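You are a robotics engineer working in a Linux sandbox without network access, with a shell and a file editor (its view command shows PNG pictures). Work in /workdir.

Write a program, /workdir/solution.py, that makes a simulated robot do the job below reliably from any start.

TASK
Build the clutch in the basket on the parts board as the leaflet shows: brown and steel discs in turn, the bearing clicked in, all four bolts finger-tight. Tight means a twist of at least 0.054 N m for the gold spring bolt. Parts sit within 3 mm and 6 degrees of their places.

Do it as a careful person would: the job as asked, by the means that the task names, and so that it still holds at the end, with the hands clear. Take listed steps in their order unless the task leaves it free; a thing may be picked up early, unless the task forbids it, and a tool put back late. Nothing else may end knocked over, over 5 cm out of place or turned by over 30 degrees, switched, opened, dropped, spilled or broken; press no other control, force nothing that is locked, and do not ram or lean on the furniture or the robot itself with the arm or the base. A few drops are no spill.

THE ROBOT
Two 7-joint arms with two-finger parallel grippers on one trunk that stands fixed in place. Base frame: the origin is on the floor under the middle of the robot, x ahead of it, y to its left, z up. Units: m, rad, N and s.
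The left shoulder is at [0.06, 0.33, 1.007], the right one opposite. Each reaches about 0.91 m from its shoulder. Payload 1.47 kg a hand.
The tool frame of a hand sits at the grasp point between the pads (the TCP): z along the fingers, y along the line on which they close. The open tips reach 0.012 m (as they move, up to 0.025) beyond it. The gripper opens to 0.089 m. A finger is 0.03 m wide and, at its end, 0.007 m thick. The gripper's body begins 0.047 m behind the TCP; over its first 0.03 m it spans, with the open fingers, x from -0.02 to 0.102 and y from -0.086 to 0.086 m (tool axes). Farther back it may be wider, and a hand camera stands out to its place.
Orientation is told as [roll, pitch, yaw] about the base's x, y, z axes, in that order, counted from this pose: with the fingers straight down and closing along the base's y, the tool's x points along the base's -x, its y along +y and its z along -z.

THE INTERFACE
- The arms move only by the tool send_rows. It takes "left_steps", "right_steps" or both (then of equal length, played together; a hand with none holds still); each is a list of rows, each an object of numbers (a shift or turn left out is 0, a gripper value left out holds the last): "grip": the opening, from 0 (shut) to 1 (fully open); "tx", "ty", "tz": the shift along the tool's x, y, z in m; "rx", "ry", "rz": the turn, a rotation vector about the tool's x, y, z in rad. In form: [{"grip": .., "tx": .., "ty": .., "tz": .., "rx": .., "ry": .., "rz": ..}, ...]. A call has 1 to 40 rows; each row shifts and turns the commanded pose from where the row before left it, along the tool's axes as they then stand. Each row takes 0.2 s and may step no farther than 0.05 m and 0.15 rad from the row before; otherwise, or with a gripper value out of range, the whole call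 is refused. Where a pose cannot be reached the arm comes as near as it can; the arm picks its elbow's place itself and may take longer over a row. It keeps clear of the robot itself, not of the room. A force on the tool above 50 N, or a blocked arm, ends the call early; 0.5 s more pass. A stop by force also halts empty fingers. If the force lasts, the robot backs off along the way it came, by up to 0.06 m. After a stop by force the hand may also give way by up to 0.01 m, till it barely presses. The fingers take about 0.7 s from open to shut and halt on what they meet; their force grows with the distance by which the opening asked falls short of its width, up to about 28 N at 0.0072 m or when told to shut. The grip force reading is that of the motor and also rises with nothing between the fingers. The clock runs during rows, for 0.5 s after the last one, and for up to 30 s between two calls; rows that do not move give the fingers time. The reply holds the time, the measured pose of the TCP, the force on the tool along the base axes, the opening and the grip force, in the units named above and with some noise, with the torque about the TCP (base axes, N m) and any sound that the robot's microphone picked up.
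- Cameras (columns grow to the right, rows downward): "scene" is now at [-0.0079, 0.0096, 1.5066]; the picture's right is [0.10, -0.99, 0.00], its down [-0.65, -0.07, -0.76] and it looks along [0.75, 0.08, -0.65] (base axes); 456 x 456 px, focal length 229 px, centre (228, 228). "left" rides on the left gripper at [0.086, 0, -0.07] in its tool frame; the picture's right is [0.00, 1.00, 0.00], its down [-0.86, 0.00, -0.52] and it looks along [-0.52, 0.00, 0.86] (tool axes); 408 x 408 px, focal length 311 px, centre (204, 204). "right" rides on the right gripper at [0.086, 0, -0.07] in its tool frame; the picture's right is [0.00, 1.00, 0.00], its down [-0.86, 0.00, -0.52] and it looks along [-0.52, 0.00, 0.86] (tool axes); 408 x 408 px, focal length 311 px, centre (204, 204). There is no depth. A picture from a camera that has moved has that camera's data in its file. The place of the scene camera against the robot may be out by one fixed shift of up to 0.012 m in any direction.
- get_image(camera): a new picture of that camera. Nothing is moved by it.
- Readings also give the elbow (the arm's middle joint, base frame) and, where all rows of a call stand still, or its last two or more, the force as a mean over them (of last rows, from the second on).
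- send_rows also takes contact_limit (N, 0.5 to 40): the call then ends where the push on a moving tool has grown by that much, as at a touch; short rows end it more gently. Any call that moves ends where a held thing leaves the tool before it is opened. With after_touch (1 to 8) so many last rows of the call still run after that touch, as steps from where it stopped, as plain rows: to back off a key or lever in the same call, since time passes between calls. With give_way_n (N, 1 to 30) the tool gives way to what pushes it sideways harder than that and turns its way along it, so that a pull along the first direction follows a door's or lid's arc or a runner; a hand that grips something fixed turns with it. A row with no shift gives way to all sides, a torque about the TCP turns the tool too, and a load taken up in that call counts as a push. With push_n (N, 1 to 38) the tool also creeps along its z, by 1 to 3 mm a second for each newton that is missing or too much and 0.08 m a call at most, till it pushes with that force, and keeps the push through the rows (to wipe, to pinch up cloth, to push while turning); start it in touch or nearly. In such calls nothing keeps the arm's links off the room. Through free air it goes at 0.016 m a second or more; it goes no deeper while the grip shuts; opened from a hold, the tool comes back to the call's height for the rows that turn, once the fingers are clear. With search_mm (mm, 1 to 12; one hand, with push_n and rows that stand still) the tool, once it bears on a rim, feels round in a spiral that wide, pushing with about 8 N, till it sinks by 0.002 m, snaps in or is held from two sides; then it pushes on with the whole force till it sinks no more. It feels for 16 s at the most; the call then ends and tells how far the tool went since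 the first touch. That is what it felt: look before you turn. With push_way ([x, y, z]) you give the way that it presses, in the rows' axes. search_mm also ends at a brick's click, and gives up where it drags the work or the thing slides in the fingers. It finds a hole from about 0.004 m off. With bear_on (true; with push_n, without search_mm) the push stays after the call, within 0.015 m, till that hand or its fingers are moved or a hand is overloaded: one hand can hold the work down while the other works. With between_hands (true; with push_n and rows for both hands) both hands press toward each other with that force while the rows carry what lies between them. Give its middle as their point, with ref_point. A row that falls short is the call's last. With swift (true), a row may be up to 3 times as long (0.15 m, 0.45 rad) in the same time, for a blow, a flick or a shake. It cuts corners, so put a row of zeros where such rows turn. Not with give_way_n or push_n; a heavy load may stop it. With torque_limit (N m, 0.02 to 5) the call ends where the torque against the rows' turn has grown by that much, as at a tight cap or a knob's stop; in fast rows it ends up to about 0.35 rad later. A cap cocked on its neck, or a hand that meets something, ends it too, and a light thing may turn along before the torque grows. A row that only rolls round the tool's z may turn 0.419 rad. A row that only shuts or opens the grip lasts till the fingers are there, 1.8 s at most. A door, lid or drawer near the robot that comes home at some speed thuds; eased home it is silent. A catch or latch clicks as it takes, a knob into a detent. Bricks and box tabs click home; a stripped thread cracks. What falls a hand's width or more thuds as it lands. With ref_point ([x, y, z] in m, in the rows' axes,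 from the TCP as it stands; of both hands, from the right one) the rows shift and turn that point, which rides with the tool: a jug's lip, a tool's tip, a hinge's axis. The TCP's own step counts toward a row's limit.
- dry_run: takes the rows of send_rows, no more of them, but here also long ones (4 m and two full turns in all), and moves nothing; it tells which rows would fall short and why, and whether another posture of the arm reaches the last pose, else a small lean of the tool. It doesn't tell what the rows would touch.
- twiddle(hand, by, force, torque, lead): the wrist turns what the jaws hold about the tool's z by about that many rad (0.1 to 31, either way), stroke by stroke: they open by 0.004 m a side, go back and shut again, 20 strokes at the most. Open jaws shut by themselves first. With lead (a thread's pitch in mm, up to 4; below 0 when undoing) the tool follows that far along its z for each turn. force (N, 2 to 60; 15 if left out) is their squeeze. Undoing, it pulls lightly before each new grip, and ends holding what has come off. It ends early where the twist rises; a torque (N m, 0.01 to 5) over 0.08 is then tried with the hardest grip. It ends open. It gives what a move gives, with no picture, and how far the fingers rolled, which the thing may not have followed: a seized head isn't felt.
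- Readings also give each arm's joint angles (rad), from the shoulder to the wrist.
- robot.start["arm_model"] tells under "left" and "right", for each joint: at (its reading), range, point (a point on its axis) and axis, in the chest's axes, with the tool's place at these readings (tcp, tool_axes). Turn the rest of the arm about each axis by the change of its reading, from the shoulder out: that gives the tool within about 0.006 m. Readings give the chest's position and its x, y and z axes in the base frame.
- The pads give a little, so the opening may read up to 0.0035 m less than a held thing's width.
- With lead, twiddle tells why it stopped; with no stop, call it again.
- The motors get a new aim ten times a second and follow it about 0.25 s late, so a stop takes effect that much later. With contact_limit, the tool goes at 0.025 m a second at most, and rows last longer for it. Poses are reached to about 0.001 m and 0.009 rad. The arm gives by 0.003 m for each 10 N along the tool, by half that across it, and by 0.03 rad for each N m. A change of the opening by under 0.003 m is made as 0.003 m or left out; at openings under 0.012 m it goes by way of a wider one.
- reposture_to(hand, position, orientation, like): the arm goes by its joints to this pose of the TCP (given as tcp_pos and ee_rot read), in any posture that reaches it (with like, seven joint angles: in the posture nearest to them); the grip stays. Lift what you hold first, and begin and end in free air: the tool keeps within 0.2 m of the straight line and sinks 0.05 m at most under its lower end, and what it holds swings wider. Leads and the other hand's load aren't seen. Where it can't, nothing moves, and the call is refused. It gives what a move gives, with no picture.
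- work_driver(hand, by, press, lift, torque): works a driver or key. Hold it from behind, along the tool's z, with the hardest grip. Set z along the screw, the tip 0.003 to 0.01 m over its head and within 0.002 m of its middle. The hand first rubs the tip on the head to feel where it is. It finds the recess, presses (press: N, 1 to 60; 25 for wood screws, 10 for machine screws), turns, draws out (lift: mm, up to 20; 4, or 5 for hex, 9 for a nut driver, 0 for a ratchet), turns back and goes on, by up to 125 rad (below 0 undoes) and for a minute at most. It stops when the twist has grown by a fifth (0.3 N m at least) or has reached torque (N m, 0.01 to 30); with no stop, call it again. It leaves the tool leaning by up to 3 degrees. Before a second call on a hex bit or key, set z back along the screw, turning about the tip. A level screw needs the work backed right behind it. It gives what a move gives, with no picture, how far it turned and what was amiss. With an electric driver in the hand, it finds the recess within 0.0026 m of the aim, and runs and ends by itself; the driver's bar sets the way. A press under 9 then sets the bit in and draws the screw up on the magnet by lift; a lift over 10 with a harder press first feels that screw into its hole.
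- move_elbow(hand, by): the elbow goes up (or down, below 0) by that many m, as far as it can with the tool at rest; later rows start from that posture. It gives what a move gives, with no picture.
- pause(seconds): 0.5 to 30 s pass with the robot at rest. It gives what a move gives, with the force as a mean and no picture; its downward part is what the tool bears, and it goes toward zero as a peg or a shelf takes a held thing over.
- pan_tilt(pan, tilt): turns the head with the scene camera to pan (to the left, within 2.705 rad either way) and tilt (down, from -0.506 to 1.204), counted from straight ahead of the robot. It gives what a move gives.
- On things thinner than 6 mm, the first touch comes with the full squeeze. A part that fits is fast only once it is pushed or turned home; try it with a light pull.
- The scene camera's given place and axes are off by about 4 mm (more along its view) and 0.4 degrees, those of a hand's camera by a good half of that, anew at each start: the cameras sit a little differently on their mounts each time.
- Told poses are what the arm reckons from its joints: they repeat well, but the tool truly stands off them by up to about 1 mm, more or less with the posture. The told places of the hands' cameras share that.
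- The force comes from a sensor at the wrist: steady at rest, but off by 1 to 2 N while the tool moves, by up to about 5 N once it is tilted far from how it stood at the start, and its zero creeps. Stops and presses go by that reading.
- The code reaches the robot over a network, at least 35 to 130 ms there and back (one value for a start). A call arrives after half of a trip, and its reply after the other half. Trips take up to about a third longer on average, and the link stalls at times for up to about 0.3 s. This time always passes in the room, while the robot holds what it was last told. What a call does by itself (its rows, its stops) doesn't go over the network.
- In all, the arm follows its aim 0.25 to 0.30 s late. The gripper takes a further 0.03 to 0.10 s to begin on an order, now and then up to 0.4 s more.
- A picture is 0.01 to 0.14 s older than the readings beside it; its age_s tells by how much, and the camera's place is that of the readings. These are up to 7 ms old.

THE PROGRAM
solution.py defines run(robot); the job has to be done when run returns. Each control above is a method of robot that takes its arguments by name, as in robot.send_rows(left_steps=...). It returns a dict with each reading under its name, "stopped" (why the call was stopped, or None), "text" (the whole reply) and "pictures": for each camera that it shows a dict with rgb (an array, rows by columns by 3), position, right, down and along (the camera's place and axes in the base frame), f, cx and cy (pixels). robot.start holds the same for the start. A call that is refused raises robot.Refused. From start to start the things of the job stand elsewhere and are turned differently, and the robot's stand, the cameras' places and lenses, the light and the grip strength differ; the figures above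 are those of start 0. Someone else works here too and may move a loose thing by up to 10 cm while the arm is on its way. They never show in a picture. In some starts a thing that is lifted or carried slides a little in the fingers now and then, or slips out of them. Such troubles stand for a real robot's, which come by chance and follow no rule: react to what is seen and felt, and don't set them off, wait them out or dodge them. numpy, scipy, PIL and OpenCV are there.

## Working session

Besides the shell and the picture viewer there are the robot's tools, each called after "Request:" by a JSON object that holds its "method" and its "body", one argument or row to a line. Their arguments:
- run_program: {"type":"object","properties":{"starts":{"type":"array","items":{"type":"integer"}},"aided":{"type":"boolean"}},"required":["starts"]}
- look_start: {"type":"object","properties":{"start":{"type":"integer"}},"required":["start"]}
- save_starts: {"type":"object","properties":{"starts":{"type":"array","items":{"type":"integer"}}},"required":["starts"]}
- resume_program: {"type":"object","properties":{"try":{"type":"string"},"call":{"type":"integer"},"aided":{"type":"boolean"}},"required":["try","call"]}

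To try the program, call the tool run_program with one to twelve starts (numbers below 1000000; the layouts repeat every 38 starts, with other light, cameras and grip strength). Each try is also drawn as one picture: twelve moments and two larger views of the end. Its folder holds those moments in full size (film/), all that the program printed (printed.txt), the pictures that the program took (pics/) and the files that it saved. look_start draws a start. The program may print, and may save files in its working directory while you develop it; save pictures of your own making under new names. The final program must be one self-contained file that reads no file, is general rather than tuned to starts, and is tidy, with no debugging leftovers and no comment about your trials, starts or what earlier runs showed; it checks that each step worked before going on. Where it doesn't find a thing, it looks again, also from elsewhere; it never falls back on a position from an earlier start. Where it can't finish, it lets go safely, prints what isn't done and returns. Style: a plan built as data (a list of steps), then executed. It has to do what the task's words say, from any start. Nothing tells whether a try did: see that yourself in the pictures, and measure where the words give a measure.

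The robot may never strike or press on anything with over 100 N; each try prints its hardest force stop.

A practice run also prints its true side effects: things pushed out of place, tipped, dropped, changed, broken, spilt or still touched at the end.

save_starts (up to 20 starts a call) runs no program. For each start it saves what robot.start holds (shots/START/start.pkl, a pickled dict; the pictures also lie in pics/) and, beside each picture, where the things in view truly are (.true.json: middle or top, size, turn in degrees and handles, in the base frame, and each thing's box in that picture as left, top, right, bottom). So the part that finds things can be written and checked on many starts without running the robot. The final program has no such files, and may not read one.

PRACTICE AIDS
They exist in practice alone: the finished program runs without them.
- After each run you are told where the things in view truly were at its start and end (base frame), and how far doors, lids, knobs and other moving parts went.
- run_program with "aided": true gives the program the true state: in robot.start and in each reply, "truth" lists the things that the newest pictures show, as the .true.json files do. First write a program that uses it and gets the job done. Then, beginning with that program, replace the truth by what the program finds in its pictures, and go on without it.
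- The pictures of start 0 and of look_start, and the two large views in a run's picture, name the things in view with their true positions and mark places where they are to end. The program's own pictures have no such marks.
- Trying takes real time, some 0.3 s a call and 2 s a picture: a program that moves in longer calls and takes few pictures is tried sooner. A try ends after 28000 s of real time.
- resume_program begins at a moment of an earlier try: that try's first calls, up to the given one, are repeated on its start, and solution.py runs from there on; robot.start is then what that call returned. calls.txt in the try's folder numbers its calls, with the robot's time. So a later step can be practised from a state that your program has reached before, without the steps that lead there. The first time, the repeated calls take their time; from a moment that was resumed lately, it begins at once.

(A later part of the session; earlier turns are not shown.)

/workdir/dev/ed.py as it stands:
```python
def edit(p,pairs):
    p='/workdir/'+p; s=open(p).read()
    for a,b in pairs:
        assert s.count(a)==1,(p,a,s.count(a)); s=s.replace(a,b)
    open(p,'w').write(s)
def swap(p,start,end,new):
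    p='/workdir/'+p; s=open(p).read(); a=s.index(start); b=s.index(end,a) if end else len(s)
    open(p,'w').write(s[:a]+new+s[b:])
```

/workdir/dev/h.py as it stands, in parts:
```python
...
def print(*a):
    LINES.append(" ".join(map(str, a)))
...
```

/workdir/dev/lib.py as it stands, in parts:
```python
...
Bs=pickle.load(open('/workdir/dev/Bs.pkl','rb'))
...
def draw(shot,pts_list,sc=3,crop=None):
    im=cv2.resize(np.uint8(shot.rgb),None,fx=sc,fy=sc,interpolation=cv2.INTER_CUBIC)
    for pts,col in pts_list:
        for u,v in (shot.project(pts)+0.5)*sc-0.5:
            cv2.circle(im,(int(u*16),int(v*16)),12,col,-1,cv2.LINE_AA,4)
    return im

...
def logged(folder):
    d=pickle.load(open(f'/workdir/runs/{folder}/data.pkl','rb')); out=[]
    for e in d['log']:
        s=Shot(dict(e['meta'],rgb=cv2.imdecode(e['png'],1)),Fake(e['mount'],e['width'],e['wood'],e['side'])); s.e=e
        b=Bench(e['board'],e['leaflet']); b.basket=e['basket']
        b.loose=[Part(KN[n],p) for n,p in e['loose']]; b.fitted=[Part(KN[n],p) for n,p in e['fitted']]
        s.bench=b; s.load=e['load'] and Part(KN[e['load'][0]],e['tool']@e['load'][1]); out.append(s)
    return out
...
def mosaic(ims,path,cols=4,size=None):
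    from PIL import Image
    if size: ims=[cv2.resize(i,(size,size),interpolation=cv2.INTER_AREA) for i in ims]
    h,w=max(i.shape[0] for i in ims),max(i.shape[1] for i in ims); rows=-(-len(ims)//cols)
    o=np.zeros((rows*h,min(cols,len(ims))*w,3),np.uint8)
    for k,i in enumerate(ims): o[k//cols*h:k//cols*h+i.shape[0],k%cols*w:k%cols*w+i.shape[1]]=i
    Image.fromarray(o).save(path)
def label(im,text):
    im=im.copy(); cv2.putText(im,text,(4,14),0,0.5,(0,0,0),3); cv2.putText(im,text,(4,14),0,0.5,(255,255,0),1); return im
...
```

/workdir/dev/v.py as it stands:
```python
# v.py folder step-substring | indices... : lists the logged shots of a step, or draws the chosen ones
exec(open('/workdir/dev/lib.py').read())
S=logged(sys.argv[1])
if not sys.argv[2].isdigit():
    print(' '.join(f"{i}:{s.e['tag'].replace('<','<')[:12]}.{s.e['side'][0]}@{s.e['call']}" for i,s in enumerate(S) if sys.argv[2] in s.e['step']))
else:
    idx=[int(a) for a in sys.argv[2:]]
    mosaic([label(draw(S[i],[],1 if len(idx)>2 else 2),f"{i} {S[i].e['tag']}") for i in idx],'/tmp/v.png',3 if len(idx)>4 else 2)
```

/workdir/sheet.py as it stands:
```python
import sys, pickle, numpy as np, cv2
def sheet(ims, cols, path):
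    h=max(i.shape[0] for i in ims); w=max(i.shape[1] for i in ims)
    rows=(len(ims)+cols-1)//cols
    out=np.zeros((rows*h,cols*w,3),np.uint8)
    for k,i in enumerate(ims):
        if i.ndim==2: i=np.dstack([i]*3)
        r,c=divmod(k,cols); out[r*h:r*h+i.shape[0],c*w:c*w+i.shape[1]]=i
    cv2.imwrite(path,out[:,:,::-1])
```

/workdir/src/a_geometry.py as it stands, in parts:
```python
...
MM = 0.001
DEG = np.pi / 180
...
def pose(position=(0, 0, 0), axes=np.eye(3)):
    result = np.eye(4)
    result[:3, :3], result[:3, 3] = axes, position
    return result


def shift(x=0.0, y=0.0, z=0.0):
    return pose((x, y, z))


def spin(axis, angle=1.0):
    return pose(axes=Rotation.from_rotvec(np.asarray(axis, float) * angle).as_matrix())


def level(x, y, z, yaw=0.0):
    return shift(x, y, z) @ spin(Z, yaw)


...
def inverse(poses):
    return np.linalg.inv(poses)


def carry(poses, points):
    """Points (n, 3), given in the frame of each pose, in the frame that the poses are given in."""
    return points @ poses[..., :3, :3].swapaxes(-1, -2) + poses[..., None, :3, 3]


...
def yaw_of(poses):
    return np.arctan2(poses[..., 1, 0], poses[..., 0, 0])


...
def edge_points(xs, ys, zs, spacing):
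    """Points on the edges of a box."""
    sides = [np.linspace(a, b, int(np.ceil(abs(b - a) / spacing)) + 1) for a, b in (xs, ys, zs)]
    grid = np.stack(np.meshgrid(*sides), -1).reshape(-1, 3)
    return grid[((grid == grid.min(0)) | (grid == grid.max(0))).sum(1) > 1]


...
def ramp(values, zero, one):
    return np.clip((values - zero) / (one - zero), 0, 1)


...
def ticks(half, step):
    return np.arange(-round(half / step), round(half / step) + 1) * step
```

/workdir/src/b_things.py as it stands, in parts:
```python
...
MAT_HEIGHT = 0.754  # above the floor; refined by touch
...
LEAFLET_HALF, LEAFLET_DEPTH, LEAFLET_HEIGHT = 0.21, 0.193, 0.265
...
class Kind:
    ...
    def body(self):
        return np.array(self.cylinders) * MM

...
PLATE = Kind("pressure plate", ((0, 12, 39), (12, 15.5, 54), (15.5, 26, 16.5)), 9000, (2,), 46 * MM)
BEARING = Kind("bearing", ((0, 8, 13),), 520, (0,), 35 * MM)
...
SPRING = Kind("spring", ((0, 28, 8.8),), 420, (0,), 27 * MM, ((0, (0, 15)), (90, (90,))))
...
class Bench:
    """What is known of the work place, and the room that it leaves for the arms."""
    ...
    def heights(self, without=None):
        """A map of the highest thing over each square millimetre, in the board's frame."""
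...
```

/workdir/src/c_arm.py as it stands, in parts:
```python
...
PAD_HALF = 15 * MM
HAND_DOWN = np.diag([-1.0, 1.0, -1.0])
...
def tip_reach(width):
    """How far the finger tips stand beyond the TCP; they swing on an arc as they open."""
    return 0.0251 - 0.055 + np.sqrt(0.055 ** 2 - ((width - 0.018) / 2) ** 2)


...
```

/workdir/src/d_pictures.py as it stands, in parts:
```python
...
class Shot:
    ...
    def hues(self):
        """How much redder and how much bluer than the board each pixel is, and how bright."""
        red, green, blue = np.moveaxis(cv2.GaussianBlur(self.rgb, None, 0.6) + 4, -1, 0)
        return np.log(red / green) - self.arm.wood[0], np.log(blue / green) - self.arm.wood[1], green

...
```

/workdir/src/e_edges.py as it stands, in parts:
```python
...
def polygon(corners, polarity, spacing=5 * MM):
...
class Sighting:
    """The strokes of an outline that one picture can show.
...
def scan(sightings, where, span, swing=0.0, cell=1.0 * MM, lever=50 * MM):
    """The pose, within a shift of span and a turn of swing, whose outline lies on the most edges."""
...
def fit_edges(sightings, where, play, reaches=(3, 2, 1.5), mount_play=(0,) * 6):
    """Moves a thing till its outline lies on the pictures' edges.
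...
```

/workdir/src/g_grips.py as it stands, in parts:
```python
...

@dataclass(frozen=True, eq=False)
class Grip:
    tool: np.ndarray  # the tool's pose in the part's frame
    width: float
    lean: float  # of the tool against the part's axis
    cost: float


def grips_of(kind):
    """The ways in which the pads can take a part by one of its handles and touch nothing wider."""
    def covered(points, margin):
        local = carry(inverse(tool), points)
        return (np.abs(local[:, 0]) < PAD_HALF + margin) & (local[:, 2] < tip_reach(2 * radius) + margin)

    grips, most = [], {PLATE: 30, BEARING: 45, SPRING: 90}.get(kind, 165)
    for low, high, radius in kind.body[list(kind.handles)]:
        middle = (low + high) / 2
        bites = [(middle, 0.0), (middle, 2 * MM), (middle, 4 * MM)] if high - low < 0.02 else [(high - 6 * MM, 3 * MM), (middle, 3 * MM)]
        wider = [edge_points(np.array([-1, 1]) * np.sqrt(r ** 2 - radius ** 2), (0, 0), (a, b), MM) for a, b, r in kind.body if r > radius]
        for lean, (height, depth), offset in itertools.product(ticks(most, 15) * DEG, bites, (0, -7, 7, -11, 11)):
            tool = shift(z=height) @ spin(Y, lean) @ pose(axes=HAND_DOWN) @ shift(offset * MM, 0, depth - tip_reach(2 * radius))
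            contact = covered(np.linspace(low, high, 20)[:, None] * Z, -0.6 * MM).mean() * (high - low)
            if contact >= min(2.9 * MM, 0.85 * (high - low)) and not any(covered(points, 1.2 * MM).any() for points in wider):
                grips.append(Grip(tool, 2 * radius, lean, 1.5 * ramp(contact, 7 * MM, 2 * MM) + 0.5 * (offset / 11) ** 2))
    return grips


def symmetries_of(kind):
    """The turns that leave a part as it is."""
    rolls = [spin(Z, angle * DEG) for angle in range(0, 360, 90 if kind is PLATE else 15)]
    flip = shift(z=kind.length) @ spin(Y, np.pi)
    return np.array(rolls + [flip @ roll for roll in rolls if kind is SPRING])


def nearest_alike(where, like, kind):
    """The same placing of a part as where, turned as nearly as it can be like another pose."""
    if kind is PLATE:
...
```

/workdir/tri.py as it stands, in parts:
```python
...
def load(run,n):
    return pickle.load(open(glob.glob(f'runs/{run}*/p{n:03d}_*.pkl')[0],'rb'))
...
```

View /workdir/start0/pics/000_scene.png

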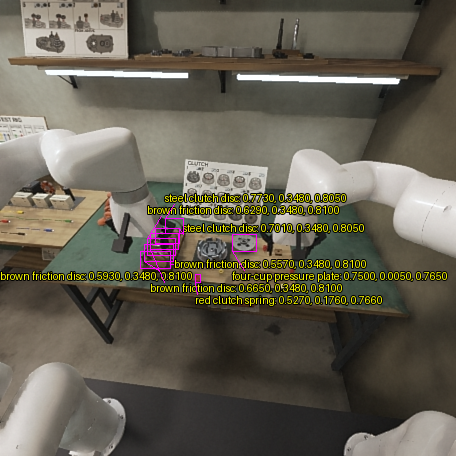

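```bash
cd /workdir && ls runs/031_start1140; for n in 1140 1147 1150 1172; do echo "== $n"; grep -v '^   move' runs/031_start$n/printed.txt | cut -c1-210 | tail -12; done; echo; cut -c1-160 runs/031_start1176/printed.txt
```

```text
calls.txt
data.pkl
film
film.png
pics
printed.txt
solution.py
== 1140
2 steel disc 1  c147 t240  -97.9 g1.6 -45.4 | [ 1.3 -0.1  0.8] t0 y165
3 brown disc 2  c193 t307  -102.8 g2.8 -68.6 -40.2 -39.2 | [0.7 0.8 0.6] t0 y135
4 steel disc 2  c222 t352  -98.6 g1.6 -49.5 | [0.2 1.  0.2] t0 y167
5 brown disc 3  c266 t418  -103.4 g2.8 -68.4 -40.7 -39.5 | [-0.1 -0.1  0.1] t0 y-180
6 steel disc 3  c292 t461  -98.1 g1.6 -54.1 | [0.2 1.  0.5] t0 y166
7 brown disc 4  c343 t531  -102.9 g2.8 -69.1 -39.9 -38.5 | [0.4 0.7 0.1] t0 y45
8 pressure plate  c379 t584  -19.6 g32.4 T32.4 | [ 0.8  0.9 -0.4] t0 y0
   ! 402 send_rows stopped in row 1 (right hand): the held thing left the tool; 
bearing: the fingers missed the bearing
bearing: the fingers missed the bearing
bearing: no grip takes the bearing from where it lies
9 bearing FAILED c489 t803  --8.3 g0.0 --6.2 g0.0 | 
== 1147
8 pressure plate  c390 t626  -20.9 g33.2 T29.2 | [ 0.1 -0.2  0.1] t0 y-90
9 bearing  c471 t752  -1.3 g25.2 T-1.2 -2.8 g26.0 P-0.1,-0.2 -45.6 | [-1.   0.2  0. ] t0 y-87
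   ! 479 send_rows  heard: snap
10 clicking the bearing in  c480 t766  g0.0 T53.0 | [ 0.1 -0.8  0.4] t0 y-87
11 spring 1  c521 t824  -17.5 g17.6 P0.1,-0.7 T25.2 | [0.7 0.4 0.7] t0 y-154
12 spring 2  c557 t877  -16.8 g17.6 P0.0,-0.6 -25.3 | [ 0.1 -0.3  0.4] t0 y-23
13 spring 3  c604 t944  -18.8 g18.0 P-0.2,-0.2 T36.1 T39.1 T39.1 T26.3 | [ 0.8  0.4 -0. ] t0 y144
14 spring 4  c659 t1040  -2.0 g18.0 P-0.2,-0.4 T37.9 T37.9 T37.9 T27.8 | [ 0.7 -0.4  0.2] t0 y-79
bolt 1: the fingers missed the bolt
bolt 1: no grip takes the bolt from where it lies
bolt 1: no grip takes the bolt from where it lies
15 bolt 1 FAILED c720 t1149  -16.4 g0.0 | 
== 1150
   ! 680 twiddle the twist at the wrist rose to the torque asked for 
16 tightening bolt 1  c686 t1174  T64.0 T58.0 | [-0.7  0.9  0.9] t0 y-163
17 bolt 2  c738 t1255  -2.4 g11.2 T54.5 T49.5 | [-0.9  0.5  0.8] t0 y1
   ! 751 twiddle the twist at the wrist rose to the torque asked for 
18 tightening bolt 2  c757 t1420  T63.8 T58.0 | [-0.5 -0.   0.7] t0 y-2
19 bolt 3  c794 t1469  -2.5 g10.5 T50.3 | [-0.2  0.1  0.9] t0 y-166
   ! 807 twiddle the twist at the wrist rose to the torque asked for 
20 tightening bolt 3  c813 t1633  T63.8 T58.0 | [-0.5  0.   0.8] t0 y-167
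bolt 4: no grip takes the bolt from where it lies
bolt 4: no grip takes the bolt from where it lies
bolt 4: no grip takes the bolt from where it lies
21 bolt 4 FAILED c882 t1759  | 
== 1172
1 brown disc 1  c121 t199  -102.9 g2.9 -69.5 -40.6 -39.6 | [-0.4 -0.2 -0.1] t0 y135
2 steel disc 1  c152 t249  -97.9 g1.6 -45.4 | [-0.   0.7  0.7] t0 y120
3 brown disc 2  c198 t315  -102.4 g2.9 -69.0 -40.0 -38.9 | [-0.3 -0.4  0.3] t0 y-180
4 steel disc 2  c225 t360  -98.1 g1.6 -49.7 | [ 0.8 -0.3  0. ] t0 y122
5 brown disc 3  c268 t425  -103.5 g2.9 -68.7 -40.9 -39.8 | [-0.4 -0.4 -0.2] t0 y135
6 steel disc 3  c296 t467  -98.5 g1.6 -54.2 | [-0.2 -0.3  0.5] t0 y-13
7 brown disc 4  c341 t529  -102.9 g2.9 -69.0 -41.1 T47.3 | [ 0.2 10.5 11.1] t0 y20
8 pressure plate  c423 t661  -18.1 g33.1 T46.6 T46.2 T43.3 | [-0.4  0.4 18.5] t4 y90
bearing: the right arm fell short of its goal
bearing: the right arm fell short of its goal
bearing: the right arm fell short of its goal
9 bearing FAILED c554 t828  -2.6 g25.6 P0.0,-0.0 T-1.9 -2.3 g25.6 P0.0,0.0 T-1.6 -2.7 g25.6 P0.0,0.0 T-1.3 | 

0 finding the parts  c82 t126  | 
1 brown disc 1  c130 t195  -103.8 g2.9 -71.7 -40.4 -39.6 | [ 1.5  2.7 -0.1] t0 y135
2 steel disc 1  c160 t248  -99.0 g1.7 -46.9 | [2.2 1.7 0.3] t0 y167
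3 brown disc 2  c203 t314  -103.2 g2.9 -71.4 -40.5 -39.2 | [1.2 1.7 0.5] t0 y136
4 steel disc 2  c232 t367  -98.8 g1.7 -50.6 | [ 1.   1.6 -0.2] t0 y167
5 brown disc 3  c282 t444  -102.7 g2.9 -71.6 -41.0 -39.6 | [ 1.   2.1 -0.6] t0 y45
6 steel disc 3  c308 t488  -97.7 g1.7 -55.8 | [1.  1.9 0.3] t0 y166
7 brown disc 4  c358 t563  -103.1 g2.9 -70.8 -40.7 -38.9 | [0.9 1.7 0. ] t0 y0
   move pressure plate tilt 0: left lean -15 w33 tools 15/15 -> seat c2.9
8 pressure plate  c395 t626  -19.8 g33.1 -32.5 | [ 0.7  2.5 -0.3] t0 y90
   move bearing tilt 0: right lean 0 w26 tools 0/0 -> 0 c8.0
9 bearing  c489 t774  --11.9 g25.9 T-2.0 -2.7 g25.9 P0.0,0.7 -45.4 | [-0.1  2.6 -0.3] t0 y-37
   ! 497 send_rows  heard: snap
10 clicking the bearing in  c498 t789  g0.0 T52.3 | [ 1.1  1.6 -0.5] t0 y-37
   move spring tilt 0: left lean 30 w17 tools 30/30 -> seat c2.7
11 spring 1  c535 t850  -6.8 g18.0 P0.0,-0.2 T26.7 | [1.1 2.4 0.4] t0 y-61
   move spring tilt 0: left lean 15 w17 tools 15/15 -> seat c0.7
12 spring 2  c573 t906  -6.3 g18.0 P0.2,0.0 T26.1 | [ 0.4  1.2 -0.2] t0 y29
   move spring tilt 0: left lean -15 w17 tools 15/15 -> seat c0.7
13 spring 3  c611 t953  -17.1 g17.5 P0.1,-0.0 T34.9 | [0.9 2.5 0.1] t0 y136
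   move spring tilt 90: left lean 60 w17 tools 30/60 -> 0 c7.3
14 spring 4  c675 t1051  --7.3 g18.0 T-1.7 -16.6 g18.0 P-0.2,0.2 -24.9 | [ 0.6  2.5 -0.4] t0 y-166
15 bolt 1  c710 t1097  -2.6 g10.1 T49.9 | [ 0.5  1.7 -0.5] t0 y-76
   ! 723 twiddle the twist at the wrist rose to the torque asked for 
16 tightening bolt 1  c729 t1265  T62.2 T56.2 | [ 0.6  2.7 -0.4] t0 y-76
17 bolt 2  c765 t1309  -14.8 g11.5 T50.4 | [ 0.8  2.3 -0.1] t0 y-172
   ! 776 twiddle the grip shut on nothing 
tightening bolt 2: the bolt isn't tight
   ! 796 twiddle the grip shut on nothing 
tightening bolt 2: the bolt isn't tight
   ! 814 twiddle the twist at the wrist rose to the torque asked for 
18 tightening bolt 2  c821 t1546  T61.2 T62.0 T61.9 T57.0 T57.0 T56.6 | [ 0.7  1.5 -0.3] t0 y-1
   move bolt tilt 0: right lean 30 w20 tools 30/30 -> seat c3.7
19 bolt 3  c862 t1622  --5.5 g19.9 T50.1 | [-0.5 -1.3 -0.2] t0 y-106
   ! 878 twiddle it turns too hard, or the strokes slip, at about 0.05 N m 
tightening bolt 3: the bolt isn't tight
   ! 896 twiddle the twist at the wrist rose to the torque asked for 
20 tightening bolt 3  c902 t1832  T62.2 T57.1 T56.7 T56.0 | [ 0.2  1.6 -0.7] t0 y-106
   move bolt tilt 0: left lean 15 w10 tools 15/15 -> seat c1.6
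21 bolt 4  c943 t1893  -2.8 g11.3 T54.9 T52.2 | [ 1.2  2.4 -0.5] t0 y-58
   ! 956 twiddle the grip shut on nothing 
tightening bolt 4: the bolt isn't tight
   ! 977 twiddle the twist at the wrist rose to the torque asked for 
22 tightening bolt 4  c983 t2074  T62.3 T57.8 T57.6 T56.4 | [ 0.8  1.4 -0.4] t0 y-59
   move lifter pin tilt 0: right lean 30 w14 tools 30/30 -> seat c4.2
23 lifter pin  c1030 t2145  -12.0 g13.9 P-0.2,0.2 T53.4 T53.4 T45.4 | [ 0.2 -0.2  0.4] t0 y-173
```

```bash
cd /workdir && for n in 1140 1147 1150; do echo "== $n"; tail -9 runs/031_start$n/printed.txt | cut -c1-170; done; grep -h '^   move' runs/031_start*/printed.txt | sed 's/ c[0-9.]*$//' | awk '{$1="";print}' | sed 's/left\|right//' | sort | uniq -c | sort -k2,2 -k1,1nr | awk '$1>=1' | cut -c1-70 | column -c 200 | head -50
```

```text
== 1140
   move pressure plate tilt 0: left lean 15 w33 tools 15/15 -> seat c2.9
8 pressure plate  c379 t584  -19.6 g32.4 T32.4 | [ 0.8  0.9 -0.4] t0 y0
   move bearing tilt 0: right lean 15 w26 tools 15/15 -> 0 c9.5
   ! 402 send_rows stopped in row 1 (right hand): the held thing left the tool; 
bearing: the fingers missed the bearing
   move bearing tilt 0: right lean 30 w26 tools 30/30 -> 0 c9.6
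bearing: the fingers missed the bearing
bearing: no grip takes the bearing from where it lies
9 bearing FAILED c489 t803  --8.3 g0.0 --6.2 g0.0 | 
== 1147
   move spring tilt 0: left lean 15 w17 tools 15/15 -> seat c0.7
13 spring 3  c604 t944  -18.8 g18.0 P-0.2,-0.2 T36.1 T39.1 T39.1 T26.3 | [ 0.8  0.4 -0. ] t0 y144
   move spring tilt 0: right lean 30 w17 tools 30/30 -> seat c3.6
14 spring 4  c659 t1040  -2.0 g18.0 P-0.2,-0.4 T37.9 T37.9 T37.9 T27.8 | [ 0.7 -0.4  0.2] t0 y-79
   move bolt tilt 0: left lean 15 w10 tools 15/15 -> seat c1.6
bolt 1: the fingers missed the bolt
bolt 1: no grip takes the bolt from where it lies
bolt 1: no grip takes the bolt from where it lies
15 bolt 1 FAILED c720 t1149  -16.4 g0.0 | 
== 1150
   ! 751 twiddle the twist at the wrist rose to the torque asked for 
18 tightening bolt 2  c757 t1420  T63.8 T58.0 | [-0.5 -0.   0.7] t0 y-2
19 bolt 3  c794 t1469  -2.5 g10.5 T50.3 | [-0.2  0.1  0.9] t0 y-166
   ! 807 twiddle the twist at the wrist rose to the torque asked for 
20 tightening bolt 3  c813 t1633  T63.8 T58.0 | [-0.5  0.   0.8] t0 y-167
bolt 4: no grip takes the bolt from where it lies
bolt 4: no grip takes the bolt from where it lies
bolt 4: no grip takes the bolt from where it lies
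21 bolt 4 FAILED c882 t1759  | bash: column: command not found
```

```bash
cd /workdir && python dev/v.py 031_start1147 "bolt 1"; python dev/v.py 031_start1140 "bearing"; python dev/v.py 031_start1150 "bolt 4";  python dev/v.py 031_start1172 "brown disc 4"; python dev/v.py 031_start1150 "steel"
```

```text
77:look<inspect.r@663 78:look<inspect.r@667 79:take<fit_par.l@677 80:look<take.l@682 81:take<take.l@687 82:look<inspect.l@702 83:look<inspect.l@708 84:look<inspect.l@714 85:look<inspect.l@718
46:look<inspect.r@386 47:look<inspect.r@391 48:take<fit_par.r@396 49:look<inspect.r@411 50:look<inspect.r@416 51:look<inspect.r@420 52:look<survey.r@424 53:look<survey.r@428 54:look<survey.r@433 55:look<survey.r@437 56:look<survey.r@441 57:look<survey.l@448 58:look<inspect.r@454 59:look<inspect.r@459 60:take<fit_par.r@466 61:look<inspect.r@482 62:look<inspect.r@487
100:look<survey.l@820 101:look<survey.l@824 102:look<survey.l@828 103:look<survey.l@832 104:look<survey.l@836 105:look<survey.l@840 106:look<inspect.l@848 107:look<inspect.l@852 108:look<inspect.l@858 109:look<inspect.l@862 110:look<inspect.l@872 111:look<inspect.l@880
37:take_disc<fi.l@301 38:lay_disc<fit.l@316 39:hover_over<l.l@326 40:fit_brown<at.l@341
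20:take_disc<fi.l@129 21:look<attempt.l@144 22:look<attempt.l@148 23:look<attempt.l@152 28:take_disc<fi.l@202 29:lay_disc<fit.l@215 30:hover_over<l.l@225 35:take_disc<fi.l@275 36:lay_disc<fit.l@289 37:hover_over<l.l@298
```

```bash
cd /workdir && cat > /tmp/m.py <<'E'
exec(open('/workdir/dev/lib.py').read())
ims=[]
for f,idx in (('031_start1147',(81,82,83)),('031_start1150',(106,107,21)),('031_start1172',(38,39,40))):
    S=logged(f); ims+=[label(draw(S[i],[],1),f"{f[-4:]} {i} {S[i].e['tag']}") for i in idx]
mosaic(ims,'/tmp/v.png',3)
E
python /tmp/m.py
```

```text
(no output)
```

View /tmp/v.png

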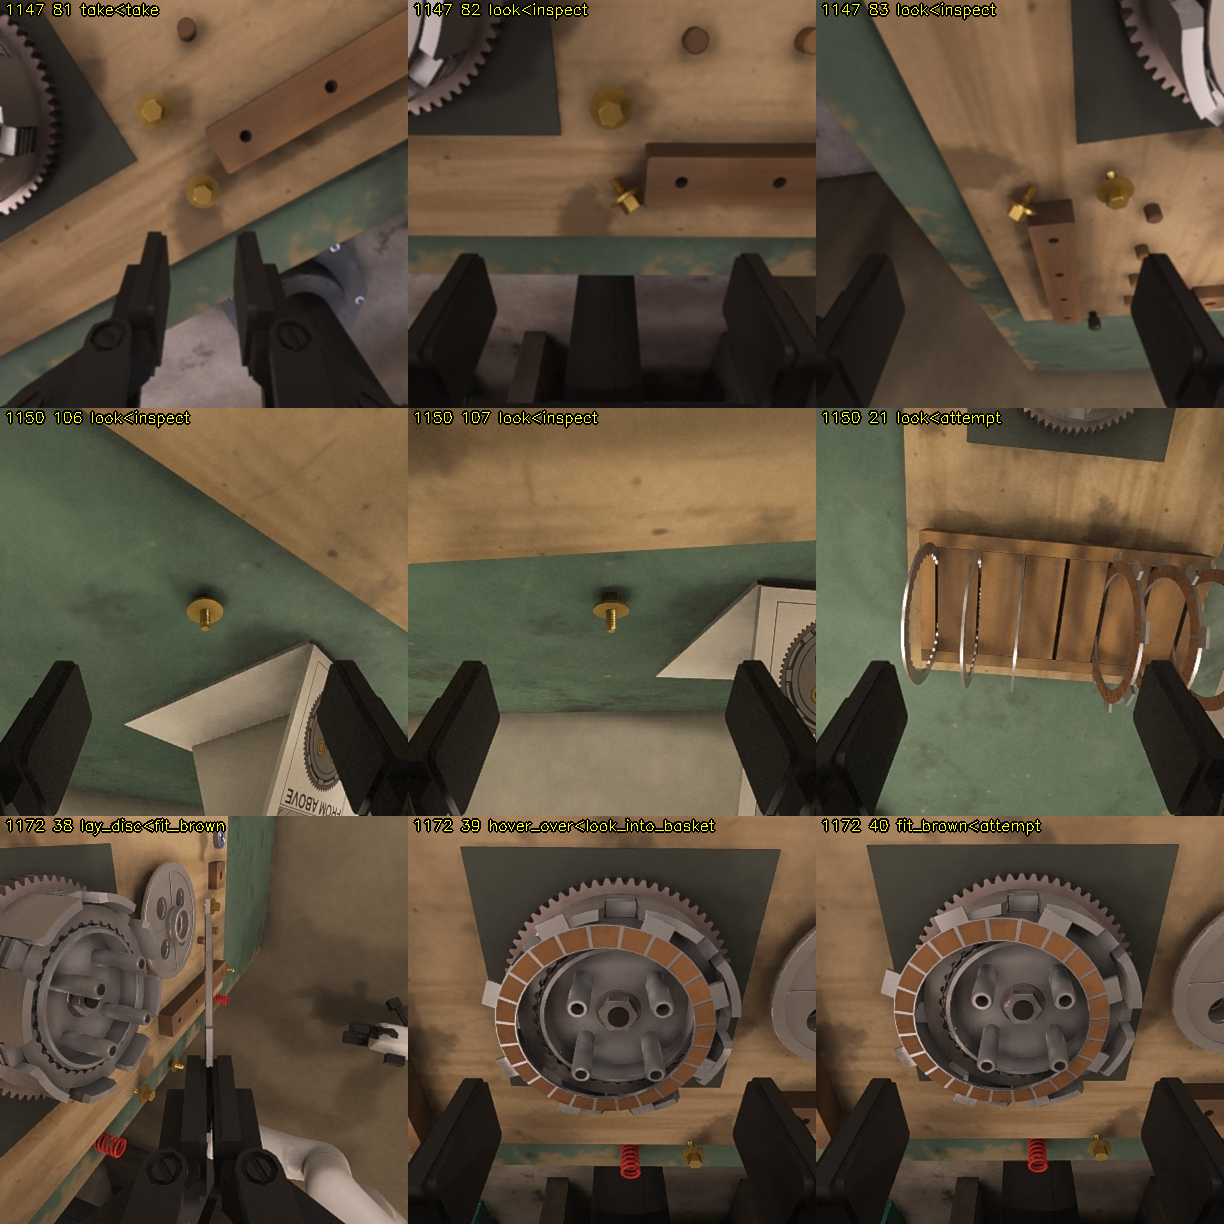

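```bash
cd /workdir && cat > /tmp/m.py <<'E'
exec(open('/workdir/dev/lib.py').read())
t=json.load(open(glob.glob('/workdir/shots/10/pics/*scene.true.json')[0])); print(str(t)[:600])
for n in range(38):
    B=Bs[n]; F=level(B[0],B[1],MAT_HEIGHT,B[2]); seen={}
    for f in glob.glob(f'/workdir/shots/{n}/pics/*.true.json'):
        t=json.load(open(f)); t=t['things'] if isinstance(t,dict) else t
        for x in t:
            c=carry(inverse(F),np.array([x['centre']]))[0]
            if any(w in x['name'] for w in ('spring','pin','bearing','plate')) and (c[0]>0.12 or c[0]<-0.15 or c[1]<-0.345 or c[1]>-0.06): seen[x['name'].split()[-1],tuple(np.round(c[:2]/MM/5)*5)]=x.get('tilt')
    if seen: print(n,int(B[2]/DEG),' '.join(f"{k[0]}({k[1][0]:.0f},{k[1][1]:.0f})t{v}" for k,v in seen.items()))
E
python /tmp/m.py
```

```text
{'time_s': 0.0, 'things': [{'name': 'brown friction disc', 'centre': [0.254, 0.534, 0.81], 'size': [0.121, 0.121, 0.003], 'yaw': -45.0, 'tilt': 90, 'foot_top_z': [0.731, 0.889], 'box': [183, 238, 190, 250]}, {'name': 'steel clutch disc', 'centre': [0.356, 0.636, 0.805], 'size': [0.108, 0.108, 0.002], 'yaw': -45.0, 'tilt': 90, 'foot_top_z': [0.744, 0.867], 'box': [162, 211, 188, 220]}, {'name': 'brown friction disc', 'centre': [0.279, 0.559, 0.81], 'size': [0.121, 0.121, 0.003], 'yaw': -45.0, 'tilt': 90, 'foot_top_z': [0.731, 0.889], 'box': [176, 228, 190, 241]}, {'name': 'steel clutch disc', '
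0 0 spring(-150,35)t0 spring(160,-150)t0 bolt(-100,-50)t0
1 0 spring(-170,60)t90 spring(-115,-360)t0 pin(70,-370)t0 bolt(-135,25)t0 bolt(-120,-60)t0 bolt(-160,-165)t0
2 0 spring(145,-140)t0 spring(40,-370)t0 pin(-45,-350)t0 bolt(-130,-5)t0 bolt(195,-280)t0
3 0 spring(-105,-50)t0 spring(125,-60)t0 bolt(-165,-110)t0 bolt(-130,0)t0
4 0 spring(-175,-80)t0 spring(-145,-20)t0 pin(10,-350)t0 bolt(-110,25)t0
5 0 spring(160,-70)t90 spring(-115,-15)t0 spring(85,-375)t0 bolt(145,-250)t0 bolt(-155,-210)t0
6 0 spring(135,-365)t0 bolt(-175,-5)t0 bolt(-135,-370)t0 bearing(145,-285)t0
7 0 spring(-125,-25)t0 spring(155,-305)t0
8 0 spring(-175,-170)t0 spring(-150,45)t0 pin(-170,-355)t0 bolt(155,-255)t0 bolt(120,-95)t0
9 0 spring(105,60)t0 spring(95,5)t0 bolt(125,-60)t0 bolt(-180,5)t0 bolt(-135,25)t0
10 45 spring(150,45)t90 spring(-170,-60)t0 bolt(140,-135)t0 bolt(-165,-140)t0
11 0 spring(-105,0)t0 spring(-175,-125)t0 spring(-130,65)t0 pin(120,-370)t0 bolt(-175,-50)t0 bolt(-175,-200)t0
12 0 spring(155,80)t90 spring(-180,-130)t0 spring(-175,-5)t0 spring(-125,-360)t0 bolt(-95,-50)t0 bolt(155,-235)t0 bolt(-190,-70)t180
13 0 spring(-180,-75)t0 spring(-110,-50)t0 spring(150,-325)t0 pin(-75,-375)t0 bolt(-165,0)t0 bolt(145,-260)t0
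14 0 spring(150,0)t0 spring(145,-150)t0 spring(145,-355)t90 pin(-95,-360)t0
15 0 spring(-95,5)t0 spring(-180,-20)t90 spring(155,-300)t90 bolt(-140,45)t0 bolt(95,20)t0
16 0 spring(170,-275)t0 spring(-175,-355)t0 pin(5,-390)t180 bolt(125,70)t0
17 0 spring(155,50)t0 spring(145,-115)t0 spring(-145,-25)t0 spring(-170,-310)t90 pin(30,-380)t90 bolt(-95,-35)t0 bolt(-170,-240)t0
18 0 spring(-170,-220)t90 pin(80,-360)t0 bolt(145,-250)t0 bolt(5,-395)t122
19 0 spring(-0,-370)t0 pin(70,-365)t90 bolt(-175,-10)t0 bearing(155,-360)t0
20 0 spring(-145,-50)t0 spring(-105,-55)t0 spring(-110,-365)t0 bolt(-175,-135)t0 bolt(135,-40)t0 bolt(-95,35)t0 bolt(125,-290)t0
21 0 spring(125,-100)t0 spring(170,-275)t0 pin(150,-285)t90 bolt(-175,-225)t0
22 0 spring(-90,50)t0 spring(-120,-35)t0 spring(-175,-305)t90 pin(-20,-375)t0 bolt(-140,50)t0
23 0 spring(145,-240)t0 spring(-170,-265)t0 spring(155,-300)t90 pin(-150,-360)t0 bolt(-175,-35)t0 bolt(145,-125)t0
24 0 spring(-175,-250)t90 spring(30,-365)t0 pin(170,-325)t180 bolt(-170,-45)t0 bolt(-125,-345)t0
25 0 spring(-160,-135)t0 spring(-180,-195)t90 pin(-165,-320)t90 bolt(-170,-10)t0 bolt(-175,-95)t0
26 0 spring(45,-365)t0 pin(90,-370)t0 bolt(90,-40)t0 bolt(-90,70)t0 bolt(-120,-25)t0
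27 0 spring(-105,-375)t90 bolt(-180,-265)t0 bolt(-175,-80)t0
28 0 spring(-95,-30)t0 spring(-175,-15)t0 spring(-170,-110)t0 spring(100,-360)t0
29 0 spring(-95,5)t0 spring(-160,-170)t0 spring(15,-370)t0 bolt(-130,20)t0 bolt(100,25)t0
30 0 spring(100,70)t0 spring(-170,-210)t90 spring(135,-365)t0 bolt(-170,35)t0 bolt(-115,-25)t0
31 0 spring(140,-260)t0 bolt(145,25)t0 bolt(-165,-20)t0 bolt(-110,-5)t0
32 0 spring(-170,-15)t0 spring(185,-270)t0 spring(160,20)t90 spring(-165,-335)t0 pin(130,-380)t90 bolt(-185,-165)t180
33 0 spring(-165,-140)t0 spring(155,-265)t90 spring(45,-370)t90 pin(-160,-345)t0 bolt(125,-85)t0 bolt(-160,-200)t0
34 0 spring(-90,10)t0 pin(-5,-390)t90 bolt(-140,-20)t0
35 0 spring(-160,85)t0 spring(-125,55)t0 spring(-180,-80)t0 spring(-80,-370)t0 bolt(145,-170)t0
36 0 spring(-110,55)t0 spring(-175,-205)t90 spring(155,-50)t0 spring(-145,-370)t0 bolt(135,50)t0 bolt(-140,-0)t0 bolt(-180,20)t0
37 0 spring(-165,-5)t0 spring(155,55)t90 spring(140,-190)t0 pin(110,-365)t0 bolt(-165,-85)t0
```

```bash
cd /workdir && ls -t dev | head -40 | tr '\n' ' '; grep -l next_move dev/*.py; cat /workdir/shots/10/pics/*scene.true.json | python -c "
import json,sys
for t in json.load(sys.stdin)['things']: print(t['name'],t['centre'],t['size'],t['yaw'],t['tilt'])" | tail -8
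```

```text
lib.py v.py h.py x3.py x2.py x1.py ed.py t26.py t27.py t25.py t24.py t23.py t22.py t21.py t20.py allp.pkl colours.pkl cal.pkl c1.py Bs.pkl e14.py e13.py e12.py e11.py e10.py e9.py e8.py e7.py plan.py e6.py e5.py e4.py kin.py e3.py e2.py e1.py base.py dev/h.py
red clutch spring [0.56, 0.607, 0.749] [0.018, 0.017, 0.028] -41.0 90
red clutch spring [0.701, 0.311, 0.766] [0.018, 0.017, 0.028] 9.0 0
red clutch spring [0.408, 0.306, 0.754] [0.018, 0.017, 0.028] 86.0 0
red clutch spring [0.712, 0.227, 0.766] [0.018, 0.017, 0.028] 45.0 0
black lifter pin [0.804, 0.32, 0.761] [0.014, 0.014, 0.019] 72.0 0
gold spring bolt [0.681, 0.473, 0.751] [0.02, 0.02, 0.022] -163.0 0
gold spring bolt [0.631, 0.244, 0.763] [0.02, 0.02, 0.022] 140.0 0
gold spring bolt [0.465, 0.253, 0.751] [0.02, 0.02, 0.022] 162.0 0
```

```bash
cd /workdir && cat dev/t27.py | head -50; grep -l Planner dev/*.py; python - <<'E'
import pickle
a=pickle.load(open('/workdir/dev/allp.pkl','rb')); print(type(a),len(a)); k=list(a)[10] if isinstance(a,dict) else 10; print(str(a[k])[:700])
E
grep -h -i -o '"name": "[^"]*"' shots/*/pics/*.true.json | sort | uniq -c
```

```text
exec(open('/workdir/dev/lib.py').read())
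for f in ('028_start2','028_start10','028_start7','028_start20'):
  S=logged(f)
  for side in ('left','right'):
    A=[s for s in S if s.e['side']==side]
    D=np.array([(s.told@inverse(CAMERA_ON_TOOL)-s.e['tool'])[:3,3]/MM for s in A]); R=np.array([s.e['tool'][:3,:3] for s in A])
    M=np.concatenate([np.tile(np.eye(3),(len(A),1,1)),R],2).reshape(-1,6); x=np.linalg.lstsq(M,D.ravel(),rcond=None)[0]
    rot=np.array([rotation_vector(inverse(s.e['tool'])@s.told@inverse(CAMERA_ON_TOOL))/DEG for s in A])
    print(f,side,len(A),'base',np.round(x[:3],2),'tool',np.round(x[3:],2),'res',np.round((D.ravel()-M@x).reshape(-1,3).std(0),2),'rot',np.round(rot.mean(0),2),np.round(rot.std(0),2))
print(S[0].e['meta'])
dev/h.py
<class 'dict'> 38
{('four-cup pressure plate', np.float64(0.06), np.float64(-0.18)): (array([ 0.06 , -0.18 ,  0.011]), {'name': 'four-cup pressure plate', 'centre': [0.785, -0.09, 0.765], 'size': [0.108, 0.108, 0.026], 'yaw': -90.0, 'tilt': 0, 'foot_top_z': [0.752, 0.778]}), ('red clutch spring', np.float64(-0.12), np.float64(-0.17)): (array([-0.121, -0.172,  0.012]), {'name': 'red clutch spring', 'centre': [0.604, -0.082, 0.766], 'size': [0.018, 0.017, 0.028], 'yaw': -169.0, 'tilt': 0, 'foot_top_z': [0.752, 0.78]}), ('red clutch spring', np.float64(-0.15), np.float64(-0.13)): (array([-0.149, -0.132,  0.012]), {'name': 'red clutch spring', 'centre': [0.576, -0.042, 0.766], 'size': [0.018, 0.017, 0.028], 'yaw'
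    186 "name": "black lifter pin"
      9 "name": "blue release bearing"
    768 "name": "brown friction disc"
      9 "name": "clutch basket with hub"
      6 "name": "clutch parts board"
    192 "name": "four-cup pressure plate"
    576 "name": "gold spring bolt"
    723 "name": "red clutch spring"
    576 "name": "steel clutch disc"
```

```bash
cd /workdir && cat > /tmp/m.py <<'E'
exec(open('/workdir/dev/lib.py').read())
slope=np.array([LEAFLET_DEPTH/2,0,LEAFLET_HEIGHT]); up=slope*0.12/LEAFLET_HEIGHT
H=LEAFLET_HALF
full=polygon(np.array([(0,H,0),(0,-H,0),up+(0,-H,0),up+(0,H,0)]),1,3*MM); OUT=full[full[:,2]<0.119]
def pale(shot):
    warm,cool,_=shot.hues(); return np.float32(0.5*cv2.GaussianBlur(np.float32(ramp(warm,-0.33,-0.22)*ramp(cool,0.06,0.15)),None,1.0))[...,None]
def fit(shots,where,span=0.03):
    room=Bench(shots[0].bench.board,shift(9)).heights()
    L=[np.dstack([pale(s),0*pale(s)]) for s in shots]
    sg=lambda w:[Sighting(s,OUT,w,room,l) for s,l in zip(shots,L)]
    w=scan(sg(where),where,span,4*DEG,3*MM,0.2)
    return fit_edges(sg(w),w,(4,4,0,0,0,1.5),(5,3,2))[:2]
for f in sorted(glob.glob('/workdir/runs/031_start*')):
    S=logged(f.split('/')[-1]); first=[s for s in S if s.e['step'].startswith('finding')]; b=S[-1].bench; l=S[len(first)].bench.leaflet
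    rel=lambda w:(np.round((inverse(b.board)@w)[:2,3]/MM),round(yaw_of(inverse(b.board)@w)/DEG,1))
    t=time.time(); w,sh=fit(first,l); t=time.time()-t
    w2,sh2=fit(S[::2],w,0.02)
    print(f[-4:],*rel(l),'|',*rel(w),round(sh,2),'|',*rel(w2),round(sh2,2),round(t,1))
E
python /tmp/m.py
```

```text
1140 [235.  -5.] -6.0 | [235.  -1.] -5.9 0.48 | [237.   2.] -6.3 0.52 1.0
1147 [220.  15.] 4.0 | [217.  25.] 5.1 0.26 | [219.  27.] 4.8 0.39 0.8
1150 [225.  60.] -14.0 | [226.  61.] -13.9 0.36 | [227.  63.] -14.1 0.45 1.3
1152 [200. -60.] 4.0 | [199. -64.] 4.1 0.58 | [201. -62.] 3.7 0.29 0.7
1153 [200.  15.] -10.0 | [200.  16.] -9.5 0.55 | [201.  18.] -9.7 0.29 0.8
1156 [225.   5.] -16.0 | [227.   6.] -16.6 0.48 | [228.   9.] -16.4 0.42 0.8
1157 [215.  10.] -4.0 | [219.  10.] -2.5 0.54 | [219.  13.] -2.9 0.31 0.7
1164 [175.  15.] -2.0 | [185. -22.] 2.5 0.38 | [188. -20.] 2.0 0.29 0.9
1167 [195.  10.] 4.0 | [193.  23.] 4.0 0.45 | [193.  25.] 4.0 0.31 0.9
1172 [215.  55.] -12.0 | [218.  69.] -10.8 0.53 | [219.  71.] -11.9 0.38 0.7
1174 [205.  20.] -2.0 | [212.  33.] 0.9 0.42 | [213.  37.] -0.2 0.32 0.7
1176 [225.  40.] 2.0 | [225.  47.] 2.6 0.4 | [224.  47.] 2.8 0.4 0.8
```

```bash
cd /workdir && cp -r src /tmp/src_031 && cat > /tmp/e.py <<'E'
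exec(open('/workdir/dev/ed.py').read())
swap('src/g_grips.py','@dataclass(frozen=True, eq=False)\nclass Grip','def symmetries_of','''@dataclass(frozen=True, eq=False)
class Grip:
    tool: np.ndarray  # the tool's pose in the part's frame
    widths: tuple  # the least and the most that the fingers may be apart when they hold it
    opening: float  # of the fingers, when they come down round it
    lean: float = 0.0  # of the tool against the part's axis
    cost: float = 0.0


def inset(tools, points, width):
    """How far inside the outline of the pads each point is, seen along the line on which they close."""
    local = carry(inverse(tools), points)
    return np.minimum(PAD_HALF - np.abs(local[..., 0]), tip_reach(width) - local[..., 2])


@functools.cache
def grips_of(kind):
    """The ways in which the pads can take a part by one of its handles and touch nothing wider."""
    grips, most = [], {PLATE: 30, BEARING: 45, SPRING: 90}.get(kind, 165)
    for low, high, radius in kind.body[list(kind.handles)]:
        length, width = high - low, 2 * radius
        heights = [low + length / 2] + [high - 6 * MM] * int(length > 0.02)
        depths = [3 * MM] if length > 0.02 else np.arange(5) * 1.3 * MM
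        wider = [edge_points(np.array([-1, 1]) * np.sqrt(r ** 2 - radius ** 2), (0, 0), (a, b), MM)
                 for a, b, r in kind.body if r > radius]
        for lean, height, depth, offset in itertools.product(ticks(most, 15) * DEG, heights, depths, (0, -7, 7, -11, 11)):
            tool = shift(z=height) @ spin(Y, lean) @ pose(axes=HAND_DOWN) @ shift(offset * MM, 0, depth - tip_reach(width))
            insets = inset(tool, np.linspace(low, high, 20)[:, None] * Z, width)
            contact, bite = (insets > 0.6 * MM).mean() * length, np.quantile(insets, 1 - 1.7 * MM / length)
            if bite > MM and all(inset(tool, points, width).max() < -1.2 * MM for points in wider):
                cost = 1.5 * ramp(contact, 7 * MM, 2 * MM) + 4 * ramp(bite, 4 * MM, MM) ** 2 + 0.5 * (offset / 11) ** 2
                grips.append(Grip(tool, (width - 3.5 * MM, width + 2 * MM), kind.opening, lean, cost))
    return grips


''')
E
python /tmp/e.py; grep -n "grip.width\|\.width" src/g_grips.py src/i_work.py | cut -c1-170
```

```text
src/g_grips.py:98:        widths = np.array([grip.width for grip in self.grips])
src/i_work.py:74:        self.grasp(arm, part, where, where @ move.grip.tool, move.grip.width)
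src/i_work.py:118:        arm.let_go(move.grip.width + LET_GO)
src/i_work.py:180:        arm.grip(width)
src/i_work.py:277:        arm.grip(width)
```

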